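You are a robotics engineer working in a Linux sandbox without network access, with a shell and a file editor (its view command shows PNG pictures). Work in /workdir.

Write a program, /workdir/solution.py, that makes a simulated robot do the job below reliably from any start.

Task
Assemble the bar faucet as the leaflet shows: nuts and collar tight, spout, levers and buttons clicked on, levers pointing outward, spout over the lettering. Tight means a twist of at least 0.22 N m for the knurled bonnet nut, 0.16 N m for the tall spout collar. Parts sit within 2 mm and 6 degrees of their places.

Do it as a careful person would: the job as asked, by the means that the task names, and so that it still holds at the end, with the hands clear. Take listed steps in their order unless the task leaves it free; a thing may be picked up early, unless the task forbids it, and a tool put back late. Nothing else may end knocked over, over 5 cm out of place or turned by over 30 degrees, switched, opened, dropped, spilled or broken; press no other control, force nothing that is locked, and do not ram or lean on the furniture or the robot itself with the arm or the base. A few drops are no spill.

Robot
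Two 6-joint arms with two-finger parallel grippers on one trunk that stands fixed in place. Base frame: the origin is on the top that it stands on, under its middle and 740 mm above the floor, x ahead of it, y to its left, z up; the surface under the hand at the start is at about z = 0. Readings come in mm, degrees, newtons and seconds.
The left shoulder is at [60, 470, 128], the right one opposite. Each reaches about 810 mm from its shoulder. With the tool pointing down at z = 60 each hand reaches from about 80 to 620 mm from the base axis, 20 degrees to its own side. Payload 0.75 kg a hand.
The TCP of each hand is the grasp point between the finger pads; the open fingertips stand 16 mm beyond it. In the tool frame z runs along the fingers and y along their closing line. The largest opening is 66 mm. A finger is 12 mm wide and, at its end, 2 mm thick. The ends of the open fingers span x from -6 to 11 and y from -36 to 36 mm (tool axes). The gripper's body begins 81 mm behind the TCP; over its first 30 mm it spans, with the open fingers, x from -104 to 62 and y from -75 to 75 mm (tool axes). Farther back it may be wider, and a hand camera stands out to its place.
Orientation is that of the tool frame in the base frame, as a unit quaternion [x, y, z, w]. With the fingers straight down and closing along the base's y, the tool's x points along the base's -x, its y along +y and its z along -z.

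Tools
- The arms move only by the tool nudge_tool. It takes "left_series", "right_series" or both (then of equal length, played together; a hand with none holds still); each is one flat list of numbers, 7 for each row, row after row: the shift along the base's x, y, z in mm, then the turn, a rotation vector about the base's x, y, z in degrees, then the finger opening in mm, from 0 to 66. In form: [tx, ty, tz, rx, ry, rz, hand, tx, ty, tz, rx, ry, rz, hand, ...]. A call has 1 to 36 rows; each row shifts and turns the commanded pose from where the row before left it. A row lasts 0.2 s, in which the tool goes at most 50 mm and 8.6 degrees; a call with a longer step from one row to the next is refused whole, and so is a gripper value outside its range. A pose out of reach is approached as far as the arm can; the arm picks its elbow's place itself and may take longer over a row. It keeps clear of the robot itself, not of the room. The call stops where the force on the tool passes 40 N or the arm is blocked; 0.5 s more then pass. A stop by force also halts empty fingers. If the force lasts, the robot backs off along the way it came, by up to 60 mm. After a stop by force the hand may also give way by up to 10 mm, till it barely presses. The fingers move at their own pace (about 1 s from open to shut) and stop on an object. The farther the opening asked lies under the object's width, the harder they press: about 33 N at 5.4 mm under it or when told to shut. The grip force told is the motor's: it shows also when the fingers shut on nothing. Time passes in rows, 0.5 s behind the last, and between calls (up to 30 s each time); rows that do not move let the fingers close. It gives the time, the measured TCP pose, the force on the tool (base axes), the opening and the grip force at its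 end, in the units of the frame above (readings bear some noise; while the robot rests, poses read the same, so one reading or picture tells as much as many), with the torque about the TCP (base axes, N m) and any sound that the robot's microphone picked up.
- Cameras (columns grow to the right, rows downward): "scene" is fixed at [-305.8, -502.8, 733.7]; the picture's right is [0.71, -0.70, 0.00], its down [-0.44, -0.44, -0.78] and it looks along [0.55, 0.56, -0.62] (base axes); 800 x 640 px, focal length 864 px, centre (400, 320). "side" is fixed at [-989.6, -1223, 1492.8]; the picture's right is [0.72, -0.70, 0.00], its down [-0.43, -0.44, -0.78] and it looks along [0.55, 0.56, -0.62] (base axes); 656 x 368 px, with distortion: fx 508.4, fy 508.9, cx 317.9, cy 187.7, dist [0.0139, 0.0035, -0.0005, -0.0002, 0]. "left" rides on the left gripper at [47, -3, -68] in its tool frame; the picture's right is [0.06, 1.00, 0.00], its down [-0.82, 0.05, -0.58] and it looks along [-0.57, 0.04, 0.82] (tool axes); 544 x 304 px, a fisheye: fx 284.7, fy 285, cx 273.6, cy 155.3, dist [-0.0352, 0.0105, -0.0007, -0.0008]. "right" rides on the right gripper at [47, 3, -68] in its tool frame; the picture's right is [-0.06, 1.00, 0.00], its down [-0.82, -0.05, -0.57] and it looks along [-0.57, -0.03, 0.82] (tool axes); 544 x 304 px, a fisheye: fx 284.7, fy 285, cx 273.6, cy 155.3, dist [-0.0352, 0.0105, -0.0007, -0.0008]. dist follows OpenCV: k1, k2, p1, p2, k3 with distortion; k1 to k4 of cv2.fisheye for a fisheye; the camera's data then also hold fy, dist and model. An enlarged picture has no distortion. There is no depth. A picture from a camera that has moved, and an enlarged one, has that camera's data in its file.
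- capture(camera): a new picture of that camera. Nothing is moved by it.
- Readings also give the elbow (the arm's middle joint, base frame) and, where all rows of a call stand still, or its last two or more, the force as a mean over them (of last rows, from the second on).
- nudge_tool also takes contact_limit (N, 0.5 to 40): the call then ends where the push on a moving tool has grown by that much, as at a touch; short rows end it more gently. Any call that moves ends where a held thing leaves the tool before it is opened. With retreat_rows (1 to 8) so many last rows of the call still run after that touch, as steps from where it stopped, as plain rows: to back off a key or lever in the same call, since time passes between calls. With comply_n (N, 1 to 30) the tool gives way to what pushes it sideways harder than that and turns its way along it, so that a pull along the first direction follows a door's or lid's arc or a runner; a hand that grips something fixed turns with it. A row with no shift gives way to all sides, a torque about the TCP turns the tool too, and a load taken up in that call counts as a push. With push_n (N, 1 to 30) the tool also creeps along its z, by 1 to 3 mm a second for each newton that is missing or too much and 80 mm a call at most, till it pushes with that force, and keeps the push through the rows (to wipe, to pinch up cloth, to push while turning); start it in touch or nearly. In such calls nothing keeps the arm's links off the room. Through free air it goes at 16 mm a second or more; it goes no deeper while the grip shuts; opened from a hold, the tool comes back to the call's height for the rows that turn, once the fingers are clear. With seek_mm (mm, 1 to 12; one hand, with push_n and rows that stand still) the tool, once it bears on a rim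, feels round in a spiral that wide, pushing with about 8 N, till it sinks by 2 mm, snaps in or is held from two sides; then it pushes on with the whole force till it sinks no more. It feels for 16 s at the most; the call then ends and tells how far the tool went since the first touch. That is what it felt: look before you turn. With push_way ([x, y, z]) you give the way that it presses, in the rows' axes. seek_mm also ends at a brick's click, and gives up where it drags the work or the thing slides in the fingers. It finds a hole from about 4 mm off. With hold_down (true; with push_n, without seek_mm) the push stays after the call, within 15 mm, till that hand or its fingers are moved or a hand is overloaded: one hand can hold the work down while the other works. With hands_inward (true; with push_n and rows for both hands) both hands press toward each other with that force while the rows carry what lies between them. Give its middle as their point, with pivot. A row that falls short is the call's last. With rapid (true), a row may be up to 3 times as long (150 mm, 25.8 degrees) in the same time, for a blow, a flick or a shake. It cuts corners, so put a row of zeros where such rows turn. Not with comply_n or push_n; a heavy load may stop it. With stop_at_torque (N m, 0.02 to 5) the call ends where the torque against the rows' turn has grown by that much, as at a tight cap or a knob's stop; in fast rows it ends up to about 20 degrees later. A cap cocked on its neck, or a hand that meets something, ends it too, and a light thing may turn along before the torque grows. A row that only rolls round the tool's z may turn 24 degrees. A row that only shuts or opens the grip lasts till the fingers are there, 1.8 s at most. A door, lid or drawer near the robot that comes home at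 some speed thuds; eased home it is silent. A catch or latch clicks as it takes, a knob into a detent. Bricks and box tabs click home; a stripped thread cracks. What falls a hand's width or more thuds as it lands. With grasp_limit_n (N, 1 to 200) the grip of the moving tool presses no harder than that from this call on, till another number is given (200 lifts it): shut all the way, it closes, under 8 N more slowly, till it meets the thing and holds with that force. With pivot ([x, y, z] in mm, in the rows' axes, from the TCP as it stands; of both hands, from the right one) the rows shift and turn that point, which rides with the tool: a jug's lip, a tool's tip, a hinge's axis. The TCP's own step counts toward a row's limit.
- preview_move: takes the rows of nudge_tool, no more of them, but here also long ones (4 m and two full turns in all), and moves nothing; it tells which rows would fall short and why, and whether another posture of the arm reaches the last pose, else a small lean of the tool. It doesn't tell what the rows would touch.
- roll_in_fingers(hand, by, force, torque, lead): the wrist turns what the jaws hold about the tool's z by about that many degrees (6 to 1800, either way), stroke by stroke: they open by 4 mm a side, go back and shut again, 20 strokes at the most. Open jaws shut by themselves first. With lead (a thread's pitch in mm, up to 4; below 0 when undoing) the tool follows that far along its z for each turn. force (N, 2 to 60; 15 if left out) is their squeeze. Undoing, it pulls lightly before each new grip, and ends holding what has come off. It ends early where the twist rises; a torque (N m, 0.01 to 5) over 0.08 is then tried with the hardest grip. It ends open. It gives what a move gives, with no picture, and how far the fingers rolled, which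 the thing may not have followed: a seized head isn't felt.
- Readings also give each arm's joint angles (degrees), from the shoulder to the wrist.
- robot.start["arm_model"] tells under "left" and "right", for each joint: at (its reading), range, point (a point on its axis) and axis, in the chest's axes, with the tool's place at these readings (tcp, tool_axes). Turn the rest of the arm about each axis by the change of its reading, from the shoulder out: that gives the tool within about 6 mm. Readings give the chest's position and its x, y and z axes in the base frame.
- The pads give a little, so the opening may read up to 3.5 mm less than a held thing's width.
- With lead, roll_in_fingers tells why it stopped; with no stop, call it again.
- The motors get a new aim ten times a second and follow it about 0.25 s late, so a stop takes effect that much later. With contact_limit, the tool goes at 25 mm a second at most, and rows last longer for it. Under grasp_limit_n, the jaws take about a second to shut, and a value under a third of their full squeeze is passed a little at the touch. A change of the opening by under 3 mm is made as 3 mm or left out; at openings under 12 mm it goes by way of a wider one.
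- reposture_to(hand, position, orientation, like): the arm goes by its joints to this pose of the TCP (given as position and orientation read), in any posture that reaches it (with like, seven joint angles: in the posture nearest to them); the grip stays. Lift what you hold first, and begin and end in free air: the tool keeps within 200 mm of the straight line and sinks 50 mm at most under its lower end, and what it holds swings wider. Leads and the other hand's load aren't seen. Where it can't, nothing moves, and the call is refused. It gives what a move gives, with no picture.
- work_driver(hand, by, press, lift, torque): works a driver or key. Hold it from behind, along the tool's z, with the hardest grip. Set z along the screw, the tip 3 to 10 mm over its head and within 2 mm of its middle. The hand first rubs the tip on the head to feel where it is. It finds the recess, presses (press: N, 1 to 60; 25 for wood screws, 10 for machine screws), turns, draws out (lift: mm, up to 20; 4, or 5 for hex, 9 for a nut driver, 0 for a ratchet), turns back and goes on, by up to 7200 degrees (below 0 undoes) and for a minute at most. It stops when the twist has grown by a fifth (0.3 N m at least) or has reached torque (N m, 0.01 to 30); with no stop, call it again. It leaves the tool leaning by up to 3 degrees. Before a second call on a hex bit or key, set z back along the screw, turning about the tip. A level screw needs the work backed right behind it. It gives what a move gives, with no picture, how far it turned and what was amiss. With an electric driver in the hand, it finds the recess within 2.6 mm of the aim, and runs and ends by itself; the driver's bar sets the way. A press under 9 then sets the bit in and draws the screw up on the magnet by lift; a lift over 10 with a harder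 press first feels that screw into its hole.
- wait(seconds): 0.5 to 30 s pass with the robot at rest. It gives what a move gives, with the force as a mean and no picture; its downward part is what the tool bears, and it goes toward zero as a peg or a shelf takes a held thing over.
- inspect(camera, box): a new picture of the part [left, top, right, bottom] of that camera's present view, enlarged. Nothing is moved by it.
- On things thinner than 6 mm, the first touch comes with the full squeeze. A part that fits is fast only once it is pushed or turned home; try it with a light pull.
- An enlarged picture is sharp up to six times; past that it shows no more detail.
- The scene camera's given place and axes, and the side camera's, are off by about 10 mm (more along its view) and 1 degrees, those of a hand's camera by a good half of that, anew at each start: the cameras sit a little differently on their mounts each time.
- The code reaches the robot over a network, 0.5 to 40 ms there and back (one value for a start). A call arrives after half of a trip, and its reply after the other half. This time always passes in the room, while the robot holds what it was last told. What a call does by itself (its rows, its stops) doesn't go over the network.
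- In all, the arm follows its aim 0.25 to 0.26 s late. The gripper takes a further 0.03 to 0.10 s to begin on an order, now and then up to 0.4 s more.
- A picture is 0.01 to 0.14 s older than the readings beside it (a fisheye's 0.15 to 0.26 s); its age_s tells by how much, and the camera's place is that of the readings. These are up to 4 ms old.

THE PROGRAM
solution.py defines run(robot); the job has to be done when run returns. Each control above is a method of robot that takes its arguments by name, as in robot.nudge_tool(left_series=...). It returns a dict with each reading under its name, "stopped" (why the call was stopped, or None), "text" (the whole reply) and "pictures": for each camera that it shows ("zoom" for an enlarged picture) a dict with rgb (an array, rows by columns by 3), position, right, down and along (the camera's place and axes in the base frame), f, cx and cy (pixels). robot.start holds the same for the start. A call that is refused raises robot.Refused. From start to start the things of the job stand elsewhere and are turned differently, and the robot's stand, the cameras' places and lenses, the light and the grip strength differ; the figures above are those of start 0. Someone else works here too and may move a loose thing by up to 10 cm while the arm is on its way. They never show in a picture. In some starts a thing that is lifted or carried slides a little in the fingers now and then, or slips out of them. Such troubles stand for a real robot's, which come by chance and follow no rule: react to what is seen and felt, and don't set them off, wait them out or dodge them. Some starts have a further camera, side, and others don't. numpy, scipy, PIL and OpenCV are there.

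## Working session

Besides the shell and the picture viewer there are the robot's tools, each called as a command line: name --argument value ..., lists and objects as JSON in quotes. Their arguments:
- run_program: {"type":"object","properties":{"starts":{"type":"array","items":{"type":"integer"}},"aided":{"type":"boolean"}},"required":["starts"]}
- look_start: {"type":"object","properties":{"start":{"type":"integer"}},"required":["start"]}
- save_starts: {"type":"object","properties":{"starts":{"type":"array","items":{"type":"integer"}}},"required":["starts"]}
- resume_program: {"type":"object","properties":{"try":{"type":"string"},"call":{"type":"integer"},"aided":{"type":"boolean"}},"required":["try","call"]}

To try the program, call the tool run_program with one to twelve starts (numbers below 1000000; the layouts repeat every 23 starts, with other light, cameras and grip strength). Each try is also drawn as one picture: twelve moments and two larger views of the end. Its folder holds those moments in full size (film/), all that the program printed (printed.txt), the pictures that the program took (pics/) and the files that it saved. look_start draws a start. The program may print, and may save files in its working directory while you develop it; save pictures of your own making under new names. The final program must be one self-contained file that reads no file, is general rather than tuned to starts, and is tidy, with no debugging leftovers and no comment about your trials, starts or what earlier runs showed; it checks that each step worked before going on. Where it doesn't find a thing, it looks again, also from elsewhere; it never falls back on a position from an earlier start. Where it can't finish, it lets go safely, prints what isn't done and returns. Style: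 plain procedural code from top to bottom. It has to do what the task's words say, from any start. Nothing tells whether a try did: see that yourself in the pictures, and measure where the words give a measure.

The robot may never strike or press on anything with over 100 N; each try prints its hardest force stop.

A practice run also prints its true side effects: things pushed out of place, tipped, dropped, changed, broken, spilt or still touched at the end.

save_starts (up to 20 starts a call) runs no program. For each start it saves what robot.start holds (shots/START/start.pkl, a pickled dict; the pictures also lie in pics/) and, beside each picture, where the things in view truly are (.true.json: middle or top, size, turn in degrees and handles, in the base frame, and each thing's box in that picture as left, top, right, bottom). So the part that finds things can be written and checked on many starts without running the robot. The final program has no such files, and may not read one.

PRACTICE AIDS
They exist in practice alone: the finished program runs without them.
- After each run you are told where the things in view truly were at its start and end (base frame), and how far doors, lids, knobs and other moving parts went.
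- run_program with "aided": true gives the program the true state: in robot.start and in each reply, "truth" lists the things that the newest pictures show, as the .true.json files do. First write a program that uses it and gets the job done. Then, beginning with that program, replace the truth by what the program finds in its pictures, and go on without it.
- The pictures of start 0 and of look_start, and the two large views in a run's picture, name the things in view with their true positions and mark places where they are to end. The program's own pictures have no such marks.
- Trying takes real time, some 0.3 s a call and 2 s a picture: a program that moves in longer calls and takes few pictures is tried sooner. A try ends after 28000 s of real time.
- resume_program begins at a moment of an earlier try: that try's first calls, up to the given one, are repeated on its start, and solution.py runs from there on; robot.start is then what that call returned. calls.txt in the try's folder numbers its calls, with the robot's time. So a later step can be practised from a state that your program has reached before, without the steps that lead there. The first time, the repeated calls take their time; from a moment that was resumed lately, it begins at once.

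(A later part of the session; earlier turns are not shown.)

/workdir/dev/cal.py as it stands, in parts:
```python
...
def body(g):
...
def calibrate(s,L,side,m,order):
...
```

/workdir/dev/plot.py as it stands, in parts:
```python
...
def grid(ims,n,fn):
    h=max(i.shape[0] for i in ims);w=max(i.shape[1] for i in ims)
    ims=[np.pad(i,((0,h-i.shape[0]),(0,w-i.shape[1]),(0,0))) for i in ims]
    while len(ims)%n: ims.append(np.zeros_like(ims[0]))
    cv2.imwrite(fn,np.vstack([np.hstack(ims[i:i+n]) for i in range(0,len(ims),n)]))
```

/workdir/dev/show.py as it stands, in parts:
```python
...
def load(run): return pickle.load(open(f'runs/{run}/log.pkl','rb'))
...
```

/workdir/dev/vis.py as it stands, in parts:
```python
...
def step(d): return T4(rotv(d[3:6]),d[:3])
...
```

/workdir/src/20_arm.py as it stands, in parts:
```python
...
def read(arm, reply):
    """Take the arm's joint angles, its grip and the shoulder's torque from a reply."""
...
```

```bash
cd /workdir; cat src/00_head.py src/10_geometry.py src/20_arm.py
```

```text
"""Assemble the bar faucet with two arms and their hand cameras.

Lengths are in millimetres. A pose is a 4 x 4 matrix in the base frame unless its name says otherwise.
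"""
from types import SimpleNamespace as Record

import cv2
import numpy as np
from scipy.spatial.transform import Rotation

cv2.setNumThreads(1)
RANDOM = np.random.default_rng(0)
DEGREE = np.pi / 180
UP = np.array([0.0, 0.0, 1.0])
DOWN = np.diag([-1.0, 1.0, -1.0])


# ---------------------------------------------------------------- geometry

def turn(vector):
    return cv2.Rodrigues(np.asarray(vector, float))[0]


def turn_vector(rotation):
    return Rotation.from_matrix(rotation).as_rotvec()


def about(axis, degrees):
    return turn(np.eye(3)["xyz".index(axis)] * degrees * DEGREE)


def nearest_rotation(matrix):
    left, _, right = np.linalg.svd(matrix)
    return left @ right


def unit(vector):
    return vector / np.maximum(np.linalg.norm(vector, axis=-1, keepdims=True), 1e-9)


def pose(place=(0, 0, 0), rotation=np.eye(3)):
    result = np.eye(4)
    result[:3, :3], result[:3, 3] = rotation, place
    return result


def inverse(frame):
    return pose(-frame[:3, :3].T @ frame[:3, 3], frame[:3, :3].T)


def apply(frame, points):
    return np.asarray(points, float) @ frame[:3, :3].T + frame[:3, 3]


def raised(frame, height):
    return pose(UP * height) @ frame


def twisted(frame, twist):
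    """The frame after a shift and a turn about its origin (six numbers, base axes)."""
    return pose(frame[:3, 3] + twist[:3], turn(twist[3:]) @ frame[:3, :3])


def twist_between(first, second):
    return np.r_[second[:3, 3] - first[:3, 3], turn_vector(second[:3, :3] @ first[:3, :3].T)]


def angle_between(first, second):
    return np.arccos(np.clip(unit(first) @ unit(second), -1, 1)) / DEGREE


def spread(across, height, tilt, yaw):
    """Covariance of a twist, from its deviations in millimetres and degrees."""
    return np.diag(np.r_[across, across, height, np.array([tilt, tilt, yaw]) * DEGREE] ** 2)


# ---------------------------------------------------------------- arms

JOINTS = [0, 1, 3, 4, 5, 6]
SHOULDER = 1
SHOULDER_STIFFNESS = 2.3 / DEGREE
FRICTION = np.radians([0.14, 1.1, 0.33, 0.0, 0.17, 0.15])
WIDE_OPEN = 66.0


def make_arm(job, side):
    start = job.robot.start
    model = start["arm_model"][side]
    chest = np.round(start["chest position"])
    arm = Record(job=job, side=side, opening=WIDE_OPEN, held=None, offsets=np.zeros(6), lag=np.zeros(6),
                 zero=np.radians(model["at"])[JOINTS],
                 limits=np.radians(np.array(model["range"])[JOINTS] + [4, -4]),
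                 pivots=np.array(model["point"])[JOINTS] + chest,
                 axes=unit(np.array(model["axis"])[JOINTS]),
                 home=pose(model["tcp"] + chest, nearest_rotation(np.transpose(model["tool_axes"]))))
    read(arm, start)
    arm.given_mount = arm.mount = inverse(tool_pose(arm)) @ camera_pose(start["pictures"][side])
    arm.lens = make_view(arm, start["pictures"][side])
    return arm


def forward(arm, joints):
    """Tool pose, its Jacobian and the joints' pivots."""
    frame, axes, pivots = np.eye(4), [], []
    for axis, pivot, angle in zip(arm.axes, arm.pivots, joints - arm.zero):
        axes.append(frame[:3, :3] @ axis)
        pivots.append(apply(frame, pivot))
        rotation = turn(axis * angle)
        frame = frame @ pose(pivot - rotation @ pivot, rotation)
    tool, axes, pivots = frame @ arm.home, np.array(axes), np.array(pivots)
    return tool, np.hstack([np.cross(axes, tool[:3, 3] - pivots), axes]).T, pivots


def solve(arm, goal, joints):
    """Joint angles near the given ones that reach the goal, or None."""
    for _ in range(25):
        tool, jacobian, _ = forward(arm, joints)
        step = np.linalg.lstsq(jacobian, twist_between(tool, goal), rcond=None)[0]
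        size = abs(step).max()
        joints = joints + step * min(1, 0.4 / (size + 1e-9))
        if size < 1e-3:
            return joints
    return None


def joints_for(arm, goal):
    """True joint angles, elbow up and within their limits, that reach the goal, or None."""
    outward = goal[:3, 3] - arm.pivots[0]
    joints = np.radians([0, 10, 90, 0, 80, 0.0])
    joints[0] = np.arctan2(outward[1], outward[0]) * arm.axes[0, 2]
    tool, jacobian, _ = forward(arm, joints)
    joints[5] = twist_between(tool, goal)[3:] @ jacobian[3:, 5]
    joints = solve(arm, goal, joints)
    if joints is None:
        return None
    joints = (joints + np.pi) % (2 * np.pi) - np.pi
    low, high = arm.limits.T + arm.offsets
    return joints if (joints > low).all() and (joints < high).all() else None


def tool_pose(arm):
    return forward(arm, arm.joints + arm.offsets)[0]


def read(arm, reply):
    """Take the arm's joint angles, its grip and the shoulder's torque from a reply."""
    joints = np.radians(reply[arm.side + "_joint angles"])[JOINTS]
    tool, jacobian, pivots = forward(arm, joints)
    rows = np.vstack([np.eye(6) / DEGREE, jacobian[:3]])
    miss = np.r_[np.zeros(6), reply[arm.side + "_position"] - tool[:3, 3]]
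    arm.joints = joints + np.linalg.lstsq(rows, miss, rcond=None)[0]
    arm.width = reply[arm.side + "_width"]
    arm.squeeze = reply[arm.side + "_grasp_force"]
    moment = np.cross(pivots[4] - pivots[SHOULDER], reply[arm.side + "_ft_force"]) / 1000
    arm.strain = jacobian[3:, SHOULDER] @ (moment + reply[arm.side + "_wrist_torque"])


def call(job, control, **arguments):
    reply = getattr(job.robot, control)(**arguments)
    for arm in job.arms:
        read(arm, reply)
    return reply


def send(arm, rows, **options):
    """Play rows of shift and turn with the arm's present opening."""
    for first in range(0, len(rows), 36):
        series = [float(value) for row in rows[first:first + 36] for value in (*row, arm.opening)]
        reply = call(arm.job, "nudge_tool", **{arm.side + "_series": series}, **options)
        if reply["stopped"]:
            break
    return reply


def rows_along(arm, path):
    """Rows that take the tool from where it is through a path of true joint angles."""
    rows, last = [], forward(arm, arm.joints)[0]
    for joints in path:
        tool = forward(arm, joints - arm.offsets)[0]
        step, last = twist_between(last, tool) / np.repeat([1, DEGREE], 3), tool
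        count = int(max(np.linalg.norm(step[:3]) / 48, np.linalg.norm(step[3:]) / 8.4)) + 1
        rows += [step / count] * count
    return rows


def follow(arm, path, rest=1, **options):
    """Run through a path of true joint angles, adding what each joint's friction swallows where it turns back."""
    felt = (0.8 - arm.strain) / SHOULDER_STIFFNESS
    if abs(felt - arm.lag[SHOULDER]) > 0.7 * DEGREE:
        arm.lag[SHOULDER] = felt
    lag, last, told = arm.lag, arm.joints + arm.offsets, []
    for joints in path:
        lag, last = np.where(abs(joints - last) > 0.02 * DEGREE, np.sign(joints - last) * FRICTION, lag), joints
        told.append(joints + lag - arm.lag)
    arm.lag = lag
    return send(arm, rows_along(arm, told) + [np.zeros(6)] * rest, **options)


def move(arm, goal, speed=36.0, **options):
    """Take the tool along a straight line to the goal, at up to so many millimetres a row."""
    start, end = arm.joints + arm.offsets, joints_for(arm, goal)
    here = tool_pose(arm)[:3, 3]
    count = int(1.4 * max(np.linalg.norm(goal[:3, 3] - here) / speed, abs(end - start).max() / (8 * DEGREE))) + 1
    path = []
    for share in (1 - np.cos(np.arange(1, count + 1) * np.pi / count)) / 2:
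        blend = start + share * (end - start)
        joints = solve(arm, pose(here + share * (goal[:3, 3] - here), forward(arm, blend)[0][:3, :3]), blend)
        path.append(np.clip(blend if joints is None else joints, *(arm.limits.T + arm.offsets)))
    return follow(arm, path, **options)


def miss(arm, goal, tip):
    """How far a point of the tool is from where it is to be."""
    return apply(goal, tip) - apply(tool_pose(arm), tip)


def inch(arm, goal, tip, **options):
    """One short, exact step for a point of the tool; the sticky shoulder is spared where a slight lean will do."""
    joints = arm.joints + arm.offsets
    tool, jacobian, _ = forward(arm, joints)
    jacobian[:3] += np.cross(jacobian[3:].T, tool[:3, :3] @ tip).T
    error = twist_between(tool @ pose(tip), goal @ pose(tip))
    step = np.linalg.solve(jacobian, error)
    sliding = step[SHOULDER] > 0 and arm.lag[SHOULDER] > 0.7 * DEGREE
    if not sliding and abs(step[SHOULDER]) < 1.2 * DEGREE:
        jacobian[:, SHOULDER] = 0
        weights = np.diag([1, 1, 1, 10, 10, 10.0])
        step = np.linalg.lstsq(weights @ jacobian, weights @ error, rcond=None)[0]
    count = int(np.linalg.norm(error[:3]) / 5) + 1
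    return follow(arm, [joints + step * (row + 1) / count for row in range(count)], **options)


def lower(arm, goal, tip, tolerance=1.0):
    """Sink to the goal in ever shorter steps, correcting sideways at each."""
    for _ in range(10):
        error = miss(arm, goal, tip)
        drop = max(-error[2], 0)
        if drop < 1.2 and np.hypot(*error[:2]) < tolerance:
            return True
        left = 0.4 * drop - 1 if drop > 5 else 0
        if inch(arm, raised(goal, left - max(error[2], 0)), tip)["stopped"]:
            break
    return False


def set_fingers(arm, opening, **options):
    arm.opening = min(opening, WIDE_OPEN)
    return send(arm, [np.zeros(6)] * 2, **options)


def camera_pose(picture):
    return pose(picture["position"], nearest_rotation(np.transpose([picture[key] for key in ("right", "down", "along")])))
```

```bash
cd /workdir; cat src/30_vision.py src/40_models.py; cat dev/off.py
```

```text
# ---------------------------------------------------------------- pictures

# Cross-sections of a finger in tool axes: z, least and greatest x, inner and outer y beyond half the opening.
FINGER = np.array([[16, -5.5, 5.5, 0, 2], [-27, -27, 13.5, 1.5, 19], [-38, -33, 22, 2, 20], [-52, -33, 22, 2, 20.0]])


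def make_view(arm, picture):
    rgb = picture["rgb"]
    view = Record(rgb=rgb, size=np.array(rgb.shape[1::-1]), distances=None,
                  focal=np.array([picture["f"], picture.get("fy", picture["f"])]),
                  centre=np.array([picture["cx"], picture["cy"]]) - 0.5,
                  fisheye=picture["dist"] if picture.get("model") == "fisheye" else None,
                  image=np.log(cv2.GaussianBlur(rgb.astype(np.float32), (0, 0), 0.9) + 30),
                  joints=solve(arm, camera_pose(picture) @ inverse(arm.given_mount), arm.joints))
    view.tool = forward(arm, view.joints + arm.offsets)[0]
    view.pose = view.tool @ arm.mount
    view.mask = finger_mask(view, arm.width)
    return view


def look(arm, place=None, radius=None):
    """A picture from the hand's camera: all of it, or enlarged around a place."""
    robot = arm.job.robot
    if place is None:
        return make_view(arm, robot.capture(camera=arm.side)["pictures"][arm.side])
    point = apply(inverse(tool_pose(arm) @ arm.mount), place)
    half = np.clip(arm.lens.focal[0] * radius / np.linalg.norm(point), 45, arm.lens.size[1] / 2 - 1)
    middle = np.clip(to_pixels(arm.lens, point), half, arm.lens.size - half)
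    box = [int(value) for value in (*(middle - half), *(middle + half))]
    return make_view(arm, robot.inspect(camera=arm.side, box=box)["pictures"]["zoom"])


def to_pixels(view, points):
    """Pixels of points given in the camera's axes."""
    if view.fisheye is None:
        return points[..., :2] / np.maximum(points[..., 2:], 1e-3) * view.focal + view.centre
    sideways = np.maximum(np.hypot(points[..., :1], points[..., 1:2]), 1e-6)
    angle = np.arctan2(sideways, points[..., 2:])
    bent = angle * np.polyval([*view.fisheye[::-1], 1], angle * angle)
    return points[..., :2] / sideways * bent * view.focal + view.centre


def project(view, points):
    return to_pixels(view, apply(inverse(view.pose), points))


def sample(image, pixels):
    pixels = np.atleast_2d(pixels).astype(np.float32)
    grid = pixels if pixels.ndim == 3 else pixels[None]
    values = cv2.remap(image, grid, None, cv2.INTER_LINEAR, borderMode=cv2.BORDER_REPLICATE)
    return values if pixels.ndim == 3 else values[0]


def in_sight(view, pixels):
    inside = (pixels > 3).all(-1) & (pixels < view.size - 4).all(-1)
    return inside & (sample(view.mask, pixels) == 0)


def finger_mask(view, width):
    """Which pixels the fingers cover."""
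    mask = np.zeros(view.size[::-1], np.uint8)
    sections = np.vstack([np.linspace(first, second, 4) for first, second in zip(FINGER, FINGER[1:])])
    for side in (-1, 1):
        rims = [[(x, side * (width / 2 + y), z) for x in np.linspace(low, high, 4) for y in (inner, outer)]
                for z, low, high, inner, outer in sections]
        for first, second in zip(rims, rims[1:]):
            cover(mask, project(view, apply(view.tool, first + second)))
    return cv2.dilate(mask, np.ones((int(view.focal[0] / 55) | 1,) * 2, np.uint8))


def cover(mask, pixels):
    cv2.fillConvexPoly(mask, cv2.convexHull(np.clip(pixels, -2e4, 2e4).astype(np.int32)), 255)


def top_view(view, height, x_range, y_range, step=1.0):
    """The picture laid out on a level plane (rows along x, columns along y), and which cells it shows."""
    x, y = np.meshgrid(np.arange(*x_range, step), np.arange(*y_range, step), indexing="ij")
    pixels = project(view, np.stack([x, y, np.full_like(x, height)], -1))
    return sample(view.image, pixels), in_sight(view, pixels)


# ---------------------------------------------------------------- fitting edge models to pictures

def ring(radius, z, y=0.0, count=28, x=0.0, arc=(0, 360), y_radius=None):
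    """Edge points, each with its direction, around a level circle or oval."""
    angle = np.radians(arc[0] + (np.arange(count) + 0.5) / count * (arc[1] - arc[0]))
    cos, sin, zero, wide = np.cos(angle), np.sin(angle), np.zeros(count), y_radius or radius
    return np.c_[x + radius * cos, y + wide * sin, z + zero, unit(np.c_[-radius * sin, wide * cos, zero])]


def line(start, end, count):
    start, end = np.asarray(start, float), np.asarray(end, float)
    shares = (np.arange(count)[:, None] + 0.5) / count
    return np.c_[start + shares * (end - start), np.tile(unit(end - start), (count, 1))]


def rod(start, end, radius, outlined=True):
    """A solid cylinder: it hides edges, and its outline is an edge itself."""
    start, end = np.asarray(start, float), np.asarray(end, float)
    return Record(start=start, end=end, radius=radius, outlined=outlined)


def post(radius, low, high, y=0.0, outlined=True):
    return rod((0, y, low), (0, y, high), radius, outlined)


def make_model(edges, rods=()):
    return Record(edges=np.vstack(edges), rods=list(rods))


def placed(model, frame):
    edges = np.c_[apply(frame, model.edges[:, :3]), model.edges[:, 3:] @ frame[:3, :3].T]
    return make_model([edges], [rod(apply(frame, r.start), apply(frame, r.end), r.radius, r.outlined) for r in model.rods])


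def hidden(points, eye, rods):
    result = np.zeros(len(points), bool)
    for solid in rods:
        length = np.linalg.norm(solid.end - solid.start)
        axis, offset, sight = (solid.end - solid.start) / length, points - solid.start, eye - points
        level, climb = offset @ axis, sight @ axis + 1e-6
        offset, sight = offset - level[:, None] * axis, sight - climb[:, None] * axis
        first, second = (0.2 - level) / climb, (length - 0.2 - level) / climb
        enter, leave = np.maximum(np.minimum(first, second), 0), np.minimum(np.maximum(first, second), 1)
        nearest = np.clip(-(offset * sight).sum(1) / ((sight * sight).sum(1) + 1e-9), enter, leave)
        result |= (leave > enter) & (((offset + nearest[:, None] * sight) ** 2).sum(1) < (solid.radius - 0.15) ** 2)
    return result


def visible_edges(view, model, frame):
    """The model's edges and outlines that face the camera, in the base frame."""
    eye = apply(inverse(frame), view.pose[:3, 3])
    edges = [model.edges]
    for solid in model.rods:
        span, toward = solid.end - solid.start, eye - solid.start
        across = toward - unit(span) * (toward @ unit(span))
        distance = np.linalg.norm(across)
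        count = int(np.linalg.norm(span) / 2.5 * distance / np.linalg.norm(toward))
        if solid.outlined and count and distance > 1.3 * solid.radius:
            cos = solid.radius / distance
            sideways = np.cross(unit(span), across) * np.sqrt(1 - cos * cos)
            for rim in (cos * (cos * across + sideways), cos * (cos * across - sideways)):
                edges.append(line(solid.start + rim, solid.end + rim, count))
    edges = np.vstack(edges)
    return placed(make_model([edges[~hidden(edges[:, :3], eye, model.rods)]]), frame).edges


def edges_in_picture(view, model, frame):
    """Visible edge points, their pixels and normals, and how far a twist of the model moves them along these."""
    edges = visible_edges(view, model, frame)
    edges = edges[in_sight(view, project(view, edges[:, :3]))]
    points = edges[:, :3]
    pixels = project(view, points)
    slopes = np.stack([(project(view, points + 0.01 * axis) - pixels) * 100 for axis in np.eye(3)], 1)
    normals = unit(np.einsum("nji,nj->ni", slopes, edges[:, 3:])[:, ::-1] * [1, -1])
    slopes = np.einsum("nji,ni->nj", slopes, normals)
    return points, pixels, normals, np.c_[slopes, np.cross(points - frame[:3, 3], slopes)]


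def edge_distances(view):
    """For eight directions, each pixel's distance from an edge of that direction."""
    if view.distances is None:
        slopes = [cv2.Sobel(view.image, -1, order, 1 - order, scale=500) for order in (1, 0)]
        strongest = (slopes[0] ** 2 + slopes[1] ** 2).argmax(2)[..., None]
        across, down = (np.take_along_axis(slope, strongest, 2)[..., 0] for slope in slopes)
        edges = (cv2.Canny(across.astype(np.int16), down.astype(np.int16), 60, 110, L2gradient=True) > 0) & (view.mask == 0)
        direction = np.arctan2(down, across) * 8 / np.pi
        view.distances = np.stack([
            cv2.distanceTransform(np.uint8(~edges | (abs((direction - index + 4) % 8 - 4) >= 1)), cv2.DIST_L2, 3)
            for index in range(8)])
    return view.distances


def closeness(view, pixels, normals, slack):
    """Mean nearness of edge points to picture edges of their direction, from 0 to 1."""
    direction = np.round(np.arctan2(normals[:, 1], normals[:, 0]) * 8 / np.pi).astype(int) % 8
    cells = np.clip(pixels + 0.5, 0, view.size - 1).astype(int)
    return (1 / (1 + (edge_distances(view)[direction, cells[..., 1], cells[..., 0]] / slack) ** 2)).mean(-1)


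def scatter(covariance, count):
    return RANDOM.standard_normal((count, 6)) @ np.linalg.cholesky(covariance).T


def search(view, model, guess, covariance, keep=3):
    """The likeliest poses of a model near a guess, found by trying many and shaking the best."""
    points, _, normals, slopes = edges_in_picture(view, model, guess)
    if len(points) < 12:
        return []
    some = RANDOM.permutation(len(points))[:120]
    camera = inverse(view.pose)
    points, normals = np.float32(points[some] - guess[:3, 3]), normals[some]
    prior, metric = np.linalg.inv(covariance), slopes.T @ slopes / len(slopes)

    def merit(twists, slack):
        rotations = np.float32(camera[:3, :3] @ Rotation.from_rotvec(twists[:, 3:]).as_matrix())
        moved = points @ rotations.transpose(0, 2, 1) + np.float32(apply(camera, guess[:3, 3] + twists[:, :3]))[:, None]
        return 100 * closeness(view, to_pixels(view, moved), normals, slack) - 0.5 * ((twists @ prior) * twists).sum(1)

    doubt = np.sqrt(np.trace(metric @ covariance))
    twists = np.vstack([np.zeros(6), scatter(1.5 * covariance, int(np.clip(30 * doubt ** 1.5, 200, 6000)))])
    slack = float(np.clip(doubt / 4, 1.5, 7))
    twists = twists[np.argsort(-merit(twists, slack))[:16]]
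    for slack in np.geomspace(slack, 1.3, int(5 + slack)):
        trials = twists[:, None] + scatter(np.linalg.inv(3 * prior + 5 * metric / slack ** 2), 16 * 24).reshape(16, 24, 6)
        trials[:, 0] = twists
        merits = merit(trials.reshape(-1, 6), slack).reshape(16, 24)
        twists = trials[np.arange(16), merits.argmax(1)]
    best = []
    for twist in twists[np.argsort(-merits.max(1))]:
        if len(best) < keep and all((twist - other) @ metric @ (twist - other) > 4 for other in best):
            best.append(twist)
    return [twisted(guess, twist) for twist in best]


def edge_peaks(view, pixels, normals, reach):
    """The three strongest picture edges along each normal: their offsets and weights."""
    steps = np.arange(-reach - 2, reach + 3)
    track = pixels[:, None] + steps[:, None] * normals[:, None]
    before, middle, after = (sample(view.image, track + shift * normals[:, None, ::-1] * [1, -1]) for shift in (-1.3, 0, 1.3))
    profile = (before + middle + after) / 3
    slope = np.linalg.norm(profile[:, 2:] - profile[:, :-2], axis=2) / 2
    crosswise = np.linalg.norm(after - before, axis=2)[:, 2:-2] / 2.6
    left, peak, right = slope[:, :-2], slope[:, 1:-1], slope[:, 2:]
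    strength = np.maximum(peak - crosswise - 0.007, 0) * ((peak > left) & (peak >= right))
    offsets = steps[2:-2] + 0.5 * (left - right) / np.minimum(left - 2 * peak + right, -1e-6)
    order = np.argsort(-strength, 1)[:, :3]
    strength, offsets = np.take_along_axis(strength, order, 1), np.take_along_axis(offsets, order, 1)
    return np.where(strength > 0, offsets, 1e3), strength / (strength + 0.025)


def refine(views, model, frame, guess, covariance):
    """Pull a model onto the edges of one or more pictures. The score is the share of its edges that were found."""
    prior = np.linalg.inv(covariance)
    for reach, slacks in ((7, (5, 3.5, 2.5, 1.8)), (3, (1.8, 1.5, 1.5))):
        found = []
        for view in views:
            _, pixels, normals, slopes = edges_in_picture(view, model, frame)
            if len(pixels):
                found.append((slopes, *edge_peaks(view, pixels, normals, reach)))
        if sum(len(item[0]) for item in found) < 12:
            return None
        slopes, offsets, weights = (np.vstack(item) for item in zip(*found))
        strayed, twist = twist_between(guess, frame), np.zeros(6)
        for slack in slacks:
            gaps = offsets - (slopes @ twist)[:, None]
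            pulls = weights / (1 + (gaps / slack) ** 2) ** 2
            score = pulls.max(1).mean()
            pulls = pulls ** 2 / (pulls.sum(1, keepdims=True) + 1e-9) * 2 / slack ** 2
            information = (slopes.T * pulls.sum(1)) @ slopes
            twist += np.linalg.solve(information + prior, (pulls * gaps).sum(1) @ slopes - prior @ (twist + strayed))
        frame = twisted(frame, twist)
    strayed += twist
    return Record(pose=frame, score=score, count=len(slopes), information=information,
                  merit=100 * score - 0.5 * strayed @ prior @ strayed)


def fit(views, model, guess, covariance):
    """The best pose of a model near a guess, or None."""
    fits = [refine(views, model, frame, guess, covariance) for frame in search(views[-1], model, guess, covariance)]
    return max(filter(None, fits), key=lambda found: found.merit, default=None)


# ---------------------------------------------------------------- the faucet's parts

PORT_SPACING = 50.8
PORT_TOP = 72.0
BLOCK_TOP = -36.2
BLOCK_HALF = np.array([60.2, 110.5])
LETTERING = -43.15


def block_edges():
    """The tap body's block and lettering; origin on top of the middle port, x away from the lettering, y toward HOT."""
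    x, z, (depth, length) = LETTERING, BLOCK_TOP, BLOCK_HALF
    edges = [line((side * depth, -105, z - 1.6), (side * depth, 105, z - 1.6), 24) for side in (-1, 1)]
    edges += [line((-55, side * length, z - 1.6), (55, side * length, z - 1.6), 14) for side in (-1, 1)]
    edges += [line((x - 7, y, z), (x + (7 if y > 50 else 4), y, z), 4) for y in (73.1, 70.0, 63.2, 60.1, 35.8, 32.6)]
    edges += [line((x - 4, y, z), (x + 4, y, z), 4) for y in (-53.7, -56.5, -65.7, -68.5)]
    edges += [line((x + 7.6, 28.3, z), (x + 7.6, 40.3, z), 4), line((x - 6.8, -55, z), (x - 6.8, -63, z), 4)]
    edges += [ring(7.9, z, 49.6, 16, x, y_radius=7.8), ring(5.4, z, 49.6, 12, x, y_radius=4.6),
              ring(7.0, z, -44.75, 16, x, y_radius=6.9), ring(4.7, z, -44.75, 12, x, y_radius=4.0),
              ring(7.0, z, -30.5, 10, x, (-10, 190), 6.9)]
    return edges


def port_model():
    rims = [ring(radius, z, count=20) for radius, z in ((9.45, -1.55), (10.5, 0), (12.6, 0), (13.55, -1.55))]
    return make_model(rims, [post(13.55, BLOCK_TOP, -1.3)])


def joined(models):
    return make_model([model.edges for model in models], [solid for model in models for solid in model.rods])


BARE_BODY = joined([make_model(block_edges())] + [placed(port_model(), pose((0, y * PORT_SPACING, 0))) for y in (-1, 0, 1)])

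import pickle,glob,sys,time
sys.path.insert(0,'dev')
from plot import *
exec(''.join(open(f).read() for f in sorted(glob.glob('src/*.py'))))
np.set_printoptions(precision=2,suppress=True,linewidth=170)
def fake_job(start):
    job=Record(robot=Record(start=start)); job.arms=[make_arm(job,s) for s in('left','right')]; return job
def draw(v,model,frame,im=None,col=(0,255,0),sc=1,gamma=.75,all=False):
    if im is None: im=cv2.resize((255*(v.rgb[...,::-1]/255.)**gamma).astype(np.uint8),None,fx=sc,fy=sc,interpolation=cv2.INTER_CUBIC if sc>1 else cv2.INTER_AREA)
    if model is not None and frame is not None:
        px=project(v,visible_edges(v,model,frame)[:,:3]) if all else edges_in_picture(v,model,frame)[1]
        for u in (px+.5)*sc-.5:
            if abs(u).max()<4000: cv2.circle(im,(int(u[0]*16),int(u[1]*16)),12,col,-1,cv2.LINE_AA,4)
    return im
def text(im,t,y=12): cv2.putText(im,t,(3,y),0,0.45,(0,255,255),1,cv2.LINE_AA); return im
```

View /workdir/start0/pics/000_scene.png

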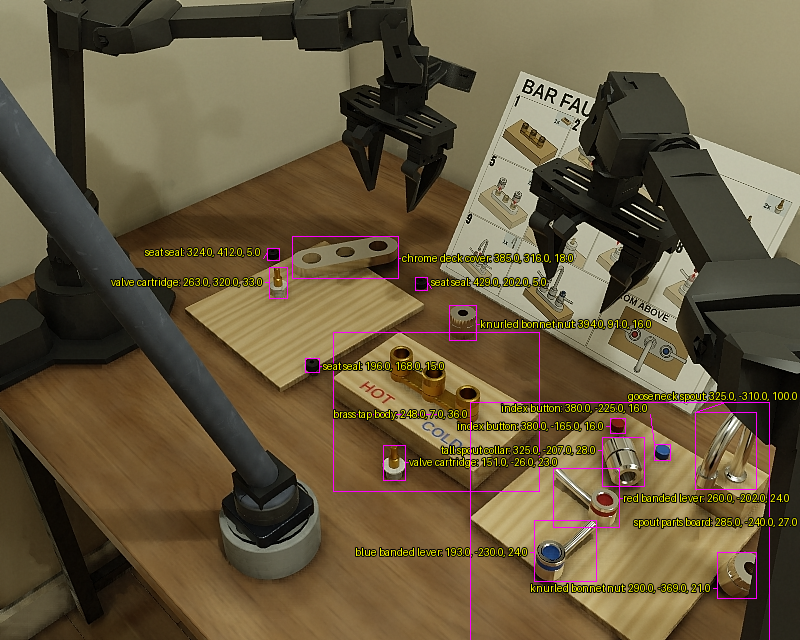

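```bash
cd /workdir; cat dev/cal.py dev/b7.py dev/plot.py dev/show.py; cat solution.py | tail -40; cat shots/0/pics/*scene*.true.json | head -c 3500
```

```text
import sys,time; sys.path.insert(0,'dev')
from show import *; from kin import Kin,joints,pose; from vis import *
from a3 import qread,grav
np.set_printoptions(precision=2,suppress=True,linewidth=170)
def oval(cx,cy,a,b,z,n=16,a0=0,a1=360):
    t=np.radians(a0+(np.arange(n)+.5)/n*(a1-a0)); d=np.c_[-a*np.sin(t),b*np.cos(t),0*t]
    return np.c_[cx+a*np.cos(t),cy+b*np.sin(t),0*t+z,d/np.linalg.norm(d,axis=1)[:,None]]
G0=dict(sp=51,h=36.4,ox=0,oy=0,bx=60.4,by=110.9,r1=9.5,r2=10.56,r3=12.63,r4=13.6,c1=1.56,c4=1.53,lx=-43.3,hy=.4,cy=0,dz=1.6)
def body(g):
    sp,h=g['sp'],g['h']; o=g['ox']; oy=g['oy']
    e=[circle(r,z,24,(0,y)) for y in(-sp,0,sp) for r,z in((g['r1'],-g['c1']),(g['r2'],0),(g['r3'],0),(g['r4'],-g['c4']))]
    z=-h-g['dz']
    e+=[line((o+a*g['bx'],-105,z),(o+a*g['bx'],105,z),30) for a in(-1,1)]+[line((o-55,oy+a*g['by'],z),(o+55,oy+a*g['by'],z),20) for a in(-1,1)]
    x=g['lx']; a=g['hy']; b=g['cy']; z=-h
    e+=[line((x-7,y+a,z),(x+(7 if y>50 else 4),y+a,z),4) for y in(73,69.9,63,59.9,35.5,32.3)]+[line((x+7.6,28+a,z),(x+7.6,40+a,z),4),oval(x,49.4+a,7.9,7.8,z),oval(x,49.4+a,5.4,4.6,z,12)]
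    e+=[line((x-4,y+b,z),(x+4,y+b,z),4) for y in(-53.9,-56.7,-65.9,-68.7)]+[line((x-6.8,-55+b,z),(x-6.8,-63+b,z),4),oval(x,-44.9+b,7,6.9,z),oval(x,-44.9+b,4.7,4,z,12),oval(x,-30.6+b,7,6.9,z,10,-10,190)]
    return dict(edges=np.vstack(e),posts=[(0,y,g['r4'],-h,-1.3) for y in(-sp,0,sp)])
NP=19
def campose(K,Xn,y,q,g=None):
    g=grav(K,q) if g is None else g
    p,R=K.fk(q+y[:6]+y[12:18]*g); return T4(R,p)@Xn@step(y[6:12])
SIG=np.r_[np.radians([.6,.8,.8,2.5,2.5,2.5]),5,5,5,np.radians([.6]*3),np.radians([.001,.1,.3,.5,.5,.001]),.02]
def bodypose(b): return T4(rotv([0,0,b[2]]),[b[0],b[1],72])
def numjac(f,x,h):
    f0=f(x); return f0,np.stack([(f(x+np.eye(len(x))[i]*h[i])-f0)/h[i] for i in range(len(x))],1)
def brass_guess(v,Tc):
    T=inv(Tc)@T4(p=[0,0,66]); im=rectify(v,T,0,(150,450),(-200,200),1.0)
    hsv=cv2.cvtColor(im,cv2.COLOR_RGB2HSV); m=((hsv[...,1]>185)&(hsv[...,0]>8)&(hsv[...,0]<35)&(hsv[...,2]>40)).astype(np.uint8)
    m=cv2.morphologyEx(m,cv2.MORPH_CLOSE,np.ones((7,7)))
    c=max(cv2.findContours(m,cv2.RETR_EXTERNAL,cv2.CHAIN_APPROX_NONE)[0],key=cv2.contourArea)
    (u,w),(a,b),ang=cv2.minAreaRect(c); ang=-(ang+(90 if a>b else 0)); ang=(ang+90)%180-90
    print('blob',a,b); return np.array([150+u,200-w,np.radians(ang)])
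def calibrate(s,L,side,m,order):
    K=Kin(s,side); E=[e for e in L if e['side']==side and e['tag'] in('cal','small','calz')]
    V=[View(e['pic']) for e in E]; Q=[qread(K,e['r'],side) for e in E]; GR=[grav(K,q) for q in Q]
    Xs=[inv(T4(*K.fk(q)[::-1]))@v.T for q,v in zip(Q,V)]; Xn=T4(ortho(np.mean(Xs,0)[:3,:3]),np.mean(Xs,0)[:3,3])
    g=np.percentile([v.rgb.max(2) for v in V if v.k is not None],70,axis=0); mask=(g<0.5*np.median(g[:80])).astype(np.uint8); mask[:90]=0; mask[200:]=1; mask=cv2.dilate(mask,np.ones((9,9),np.uint8))
    x=np.r_[np.zeros(NP),[t for t in s['truth'] if 'body' in t['name']][0]['centre'][:2],0]; x0=x.copy(); S=np.r_[SIG,30,30,.2]; P=np.diag(S**2); obs=[]
    def pred(x,i):
        T=inv(campose(K,Xn,x[:NP],Q[i],GR[i]))@bodypose(x[NP:]); T[:3,3]/=1+x[18]; return T
    for i in order:
        v=V[i]
        if v.k is None: continue
        v.mask=mask; T=pred(x,i); _,J=numjac(lambda z:delta(T,pred(z,i)),x,S*1e-3)
        C=J@P@J.T*1.5+sig(.7,.7,.3,.3) if obs else sig(20,10,3.5,6)
        f=fit(v,m,T,C)
        if f is None or f['n']<60 or f['score']<(0.35 if obs else .48): print('skip',i,f and round(f['score'],2),end=' '); continue
        W=np.linalg.inv(np.linalg.inv(f['H']+1e-6*np.eye(6))+sig(.25,.25,.08,.08)); obs.append((i,f,W))
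        for it in range(2 if len(obs)<6 or i==order[-1] else 1 if len(obs)<12 or len(obs)%6==0 else 0):
            A=np.diag(S**-2.); b=-A@(x-x0)
            for j,ff,W in obs:
                r,J=numjac(lambda z:delta(ff['T'],pred(z,j)),x,S*1e-3); w=1/(1+r@W@r/15); A=A+w*J.T@W@J; b=b-w*J.T@W@r
            P=np.linalg.inv(A); x=x+P@b
    R=np.array([delta(ff['T'],pred(x,j)) for j,ff,W in obs]); R[:,3:]=np.degrees(R[:,3:])
    print(side,len(obs),'score',np.round([f['score'] for _,f,_ in obs],2).min(),'mad',1.48*np.median(abs(R),0),'\n off',np.degrees(x[:6]),'mount',x[6:9],np.degrees(x[9:12]),'flex',np.degrees(x[12:18]),'body',x[19:21],np.degrees(x[21]),'scale%',x[18]*100,np.sqrt(P[18,18])*100)
    return dict(K=K,Xn=Xn,x=x,obs=obs,V=V,Q=Q,E=E,R=R,P=P)
def refine_geometry(items,g,keys):
    # items: (view, T, model function); poses are eliminated per view
    A=np.eye(len(keys))*0.1; b=np.zeros(len(keys))
    for v,T,fn in items:
        m=fn(g); E=m['edges']; idx=np.arange(len(E)); E=np.c_[E,idx][~hidden(E[:,:3],inv(T)[:3,3],m['posts'])]
        uv,nrm,J,E,_=linearise(v,T,E); idx=E[:,6].astype(int)
        pos,w=edge_peaks(v,uv,nrm,3,2); k=w/(1+(pos/1.5)**2)**2; r=pos[np.arange(len(k)),k.argmax(1)]; k=k.max(1); r=np.where(k>1e-3,r,0)
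        D=np.stack([((fn({**g,n:g[n]+.01})['edges'][idx,:3]-E[:,:3])*100*J[:,:3]).sum(1) for n in keys],1)
        Hp=np.linalg.inv((J.T*k)@J+np.diag([.01,.01,.01,1,1,1])); B=(D.T*k)@J
        A+=(D.T*k)@D-B@Hp@B.T; b+=(D.T*k)@r-B@Hp@((J.T*k)@r)
    d=np.linalg.solve(A,b); return {**g,**{n:round(float(g[n]+e),2) for n,e in zip(keys,d)}}
if __name__=='__main__':
    g=dict(G0); items=[]
    for run in('005_start0','005_start1'):
        s,L=load(run)
        for side in('left','right'):
            c=calibrate(s,L,side,body(g),[18,6,4,8,2,10,12,14,16,20])
            for i,f,W in c['obs']:
                items.append([c['V'][i],f['T'],body]); vz=c['V'][i+1]; vz.mask=(vz.rgb.max(2)<45).astype(np.uint8); items.append([vz,f['T'],body])
    for it in range(7):
        m=body(g)
        for item in items:
            f=fit(item[0],m,item[1],sig(.7,.7,.4,.4))
            item[1]=f['T'] if f else item[1]; item.append(f['score'] if f else 0)
        g=refine_geometry([i[:3] for i in items if i[-1]>.25],g,[k for k in g if k not in('sp',)]); print(np.mean([i[-1] for i in items]).round(3),g)
    grid([draw(i[0],i[1],model_edges(m,i[1])) for i in(items[1],items[3],items[13])],3,'m0.png')
exec(open('dev/off.py').read())
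import cal as C
mine=globals()
ims=[]; items=[]
for run,side in(('005_start0','left'),('005_start0','right'),('005_start1','right')):
    s,L=C.load(run); c=C.calibrate(s,L,side,C.body(C.G0),[18,6,4,8,2,10,12,14,16,20])
    job=fake_job(s); a=job.arms[side=='right']; a.offsets=c['x'][:6]; a.mount=c['Xn']@C.step(c['x'][6:12])
    E=[e for e in L if e['side']==side and e['cam']==side and e['pic']['rgb'].shape[0]==544 and (e['tag'].startswith('fingz') or e['tag']=='calz')]
    for e in (E[0],E[2],E[4]) if side=='left' else (E[3],):
        read(a,{**e['r']}); v=make_view(a,e['pic']); im=draw(v,None,None,gamma=.5); cv2.drawContours(im,cv2.findContours(v.mask,cv2.RETR_LIST,cv2.CHAIN_APPROX_NONE)[0],-1,(0,0,255),1); ims.append(text(im,'%s %s %.1f'%(run,side,a.width)))
    print(apply(a.mount,[0,0,0]),a.given_mount[:3,3])
grid(ims,3,'m0.png')
import numpy as np, cv2
def panel(series,title='',w=400,h=260,eq=False):
    img=np.full((h,w,3),255,np.uint8)
    X=np.concatenate([np.asarray(s[0],float) for s in series]);Y=np.concatenate([np.asarray(s[1],float) for s in series])
    x0,x1,y0,y1=X.min(),X.max()+1e-9,Y.min(),Y.max()+1e-9
    cols=[(200,0,0),(0,140,0),(0,0,220),(0,140,200),(150,0,150),(90,90,90)]
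    f=lambda x,y:(int(40+(x-x0)/(x1-x0)*(w-50)),int(h-20-(y-y0)/(y1-y0)*(h-45)))
    if y0<0<y1: cv2.line(img,f(x0,0),f(x1,0),(200,200,200))
    for i,s in enumerate(series):
        P=[f(a,b) for a,b in zip(s[0],s[1])]
        if len(s)<3:
            for a,b in zip(P,P[1:]): cv2.line(img,a,b,cols[i%6],1,cv2.LINE_AA)
        for a in P: cv2.circle(img,a,2,cols[i%6],-1)
    T=lambda t,p: cv2.putText(img,t,p,0,0.38,(0,0,0),1,cv2.LINE_AA)
    T(title,(45,12));T('%.3g'%y1,(0,25));T('%.3g'%y0,(0,h-20));T('%.3g'%x0,(40,h-5));T('%.3g'%x1,(w-40,h-5))
    return img
def grid(ims,n,fn):
    h=max(i.shape[0] for i in ims);w=max(i.shape[1] for i in ims)
    ims=[np.pad(i,((0,h-i.shape[0]),(0,w-i.shape[1]),(0,0))) for i in ims]
    while len(ims)%n: ims.append(np.zeros_like(ims[0]))
    cv2.imwrite(fn,np.vstack([np.hstack(ims[i:i+n]) for i in range(0,len(ims),n)]))
import sys,pickle,cv2; sys.path.insert(0,'dev')
from plot import *
def load(run): return pickle.load(open(f'runs/{run}/log.pkl','rb'))
def lab(e,sc=1):
    im=cv2.cvtColor(e['pic']['rgb'],cv2.COLOR_RGB2BGR)
    if sc!=1: im=cv2.resize(im,None,fx=sc,fy=sc,interpolation=cv2.INTER_AREA)
    cv2.putText(im,e['tag'],(3,12),0,0.45,(0,255,255),1,cv2.LINE_AA); return im
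    for _ in range(10):
        error = miss(arm, goal, tip)
        drop = max(-error[2], 0)
        if drop < 1.2 and np.hypot(*error[:2]) < tolerance:
            return True
        left = 0.4 * drop - 1 if drop > 5 else 0
        if inch(arm, raised(goal, left - max(error[2], 0)), tip)["stopped"]:
            break
    return False


def set_fingers(arm, opening, **options):
    arm.opening = min(opening, WIDE_OPEN)
    return send(arm, [np.zeros(6)] * 2, **options)


def camera_pose(picture):
    return pose(picture["position"], nearest_rotation(np.transpose([picture[key] for key in ("right", "down", "along")])))

import pickle
def run(robot):
    job=Record(robot=robot); job.arms=[make_arm(job,s) for s in('left','right')]; L,R=job.arms; D=[]
    global call
    c0=call; cur={}
    def call(job,control,**k):
        r=c0(job,control,**k); a=cur['a']
        odd=[l for l in r['text'].split('\n') if not any(l.startswith(w) for w in('left_','right_','time_s','chest','left joints','right joints','stops so'))]
        if odd: print(cur['tag'],cur['g'][:3,3],odd)
        D.append((cur['tag'],a.side,pose_error(tool_pose(a)@pose((0,0,20)),cur['g']@pose((0,0,20))),a.strain,a.joints.copy(),r['time_s'])); return r
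    rng=np.random.default_rng(1); tip=np.array([0,0,20.])
    def go(a,g,tag,f=move,**k): cur.update(a=a,g=g,tag=tag); f(a,g,**k)
    go(R,pose((230,-200,260),DOWN),'park')
    for a,sg in((L,1),(R,-1)):
        for x,y,z in((290,50,120),(310,10,110),(280,10,120),(400,200,80),(170,160,80),(280,330,80),(330,30,110),(250,50,120),(420,60,80),(270,0,120),(300,200,70),(300,60,110)):
            yaw=rng.uniform(-40,40)-sg*30; g=pose((x,y*sg,z),about('z',yaw)@DOWN)
            if sg<0 and y>300: continue
            go(a,raised(g,70),'transit'); go(a,raised(g,35),'down'); go(a,raised(g,6),'hover',lower,tip=tip,tolerance=.8)
            go(a,g,'in',inch,tip=tip); go(a,raised(g,70),'lift')
        go(a,pose((260,260*sg,260),DOWN),'park')
    pickle.dump(D,open('log.pkl','wb'))
{"time_s": 0.0, "things": [{"name": "brass tap body", "centre": [248.0, 7.0, 36.0], "size": [220.0, 120.0, 72.0], "yaw": -88.0, "tilt": 0, "foot_top_z": [0.0, 72.0], "box": [333, 332, 539, 491]}, {"name": "chrome deck cover", "centre": [385.0, 316.0, 18.0], "size": [160.0, 50.0, 16.0], "yaw": 154.0, "tilt": 0, "foot_top_z": [10.0, 26.0], "box": [292, 236, 398, 278]}, {"name": "seat seal", "centre": [196.0, 168.0, 15.0], "size": [18.0, 18.0, 10.0], "yaw": 162.0, "tilt": 0, "foot_top_z": [10.0, 21.0], "box": [305, 358, 319, 372]}, {"name": "seat seal", "centre": [324.0, 412.0, 5.0], "size": [18.0, 18.0, 10.0], "yaw": 70.0, "tilt": 0, "foot_top_z": [0.0, 11.0], "box": [267, 248, 279, 260]}, {"name": "seat seal", "centre": [429.0, 202.0, 5.0], "size": [18.0, 18.0, 10.0], "yaw": 35.0, "tilt": 0, "foot_top_z": [0.0, 11.0], "box": [415, 277, 427, 290]}, {"name": "valve cartridge", "centre": [263.0, 320.0, 33.0], "size": [25.0, 25.0, 46.0], "yaw": -92.0, "tilt": 0, "foot_top_z": [10.0, 56.0], "box": [269, 267, 287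, 298]}, {"name": "valve cartridge", "centre": [151.0, -26.0, 23.0], "size": [25.0, 25.0, 46.0], "yaw": 173.0, "tilt": 0, "foot_top_z": [0.0, 46.0], "box": [383, 445, 405, 480]}, {"name": "knurled bonnet nut", "centre": [394.0, 91.0, 16.0], "size": [35.0, 35.0, 32.0], "yaw": -113.0, "tilt": 0, "foot_top_z": [0.0, 32.0], "box": [449, 305, 476, 340]}, {"name": "knurled bonnet nut", "centre": [290.0, -369.0, 21.0], "size": [35.0, 35.0, 32.0], "yaw": 11.0, "tilt": 19, "foot_top_z": [-1.0, 42.0], "box": [717, 552, 756, 598]}, {"name": "tall spout collar", "centre": [325.0, -207.0, 28.0], "size": [35.0, 35.0, 44.0], "yaw": 54.0, "tilt": 90, "foot_top_z": [10.0, 45.0], "box": [602, 437, 644, 486]}, {"name": "red banded lever", "centre": [260.0, -202.0, 24.0], "size": [77.0, 28.0, 28.0], "yaw": -90.0, "tilt": 0, "foot_top_z": [10.0, 38.0], "box": [553, 468, 619, 527]}, {"name": "blue banded lever", "centre": [193.0, -230.0, 24.0], "size": [77.0, 28.0, 28.0], "yaw": -5.0, "tilt": 0, "foot_top_z": [10.0, 38.0], "box": [534, 520, 596, 581]}, {"name": "index button", "centre": [380.0, -165.0, 16.0], "size": [16.0, 16.0, 11.0], "yaw": -90.0, "tilt": 0, "foot_top_z": [10.0, 21.0], "box": [610, 418, 625, 433]}, {"name": "index button", "centre": [380.0, -225.0, 16.0], "size": [16.0, 16.0, 11.0], "yaw": -90.0, "tilt": 0, "foot_top_z": [10.0, 21.0], "box": [654, 444, 670, 460]}, {"name": "gooseneck spout", "centre": [325.0, -310.0, 100.0], "size": [22.0, 104.0, 176.0], "yaw": -90.0, "tilt": 3, "foot_top_z": [10.0, 191.0], "box": [695, 412, 756, 489]}, {"name": "spout parts board", "centre": [285.0, -240.0, 27.0], "size": [220.0, 250.0, 54.0], "yaw": -90.0, "tilt": 0, "foot_top_z": [0.0, 54.0], "box": [470, 402, 769, 640]}]}
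```

```bash
cd /workdir; cat > dev/c1.py <<'E'
exec(open('dev/off.py').read())
import cal as C
out={}
for run,side in(('005_start0','left'),('005_start1','left'),('005_start1','right')):
    s,L=C.load(run); c=C.calibrate(s,L,side,C.body(C.G0),[18,6,4,8,2,10,12,14,16,20])
    out[run,side]=(c['x'][:6],c['Xn']@C.step(c['x'][6:12]))
    print([ (e['tag'],e['pic']['rgb'].shape[0]) for e in L if e['side']==side and e['tag'].startswith('fing')])
pickle.dump(out,open('dev/oldcal.pkl','wb'))
s,L=C.load('005_start0')
E=[e for e in L if e['side']=='left' and e['tag'].startswith('fing')]
ims=[(255*(e['pic']['rgb'][...,::-1]/255.)**.5).astype(np.uint8) for e in E]
z=[i for i in ims if i.shape[0]==544]; w=[i for i in ims if i.shape[0]!=544]
grid([z[0],z[2],z[-1],w[0],w[2],w[-1]],3,'m0.png')
E
python dev/c1.py
```

```text
left 10 score 0.6 mad [0.19 0.26 0.42 0.16 0.18 0.08] 
 off [-0.01  0.24 -0.9   1.15  0.8  -1.03] mount [ 7.61 -2.32 -6.75] [-0.17 -0.04 -0.07] flex [ 0.   -0.02  0.19  0.33  0.29  0.  ] body [243.24   4.86] 2.1858316350060507 scale% 0.4592747553611493 0.40832276221159414
[('fing66', 304), ('fingz66', 544), ('fing50', 304), ('fingz50', 544), ('fing36', 304), ('fingz36', 544), ('fing26', 304), ('fingz26', 544), ('fing18', 304), ('fingz18', 544), ('fing10', 304), ('fingz10', 544), ('fing0', 304), ('fingz0', 544)]
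skip 6 None skip 4 None skip 8 None skip 2 None skip 10 None skip 12 None skip 14 None skip 20 None left 2 score 0.5 mad [0.69 2.34 3.   1.56 0.97 0.28] 
 off [ 0.02 -0.51  0.21 -0.93  0.28  0.95] mount [-8.28 -1.26 -9.11] [-0.02 -0.46 -0.27] flex [ 0.   -0.07  0.15  0.    0.12 -0.  ] body [327.45  11.23] 2.240677789936298 scale% -2.15148121904471 1.8267951784391965
[('fing66', 304), ('fingz66', 544), ('fing50', 304), ('fingz50', 544), ('fing36', 304), ('fingz36', 544), ('fing26', 304), ('fingz26', 544), ('fing18', 304), ('fingz18', 544), ('fing10', 304), ('fingz10', 544), ('fing0', 304), ('fingz0', 544)]
right 10 score 0.49 mad [0.34 0.26 0.33 0.13 0.08 0.1 ] 
 off [-0.04  0.12 -0.22  1.9   0.67 -1.42] mount [-3.62  1.23 -8.11] [ 0.34 -0.04 -0.08] flex [ 0.   -0.03  0.05  0.85  0.24 -0.  ] body [323.55   3.25] 2.475288921219706 scale% 0.17925808629609 0.3669221344978454
[]
```

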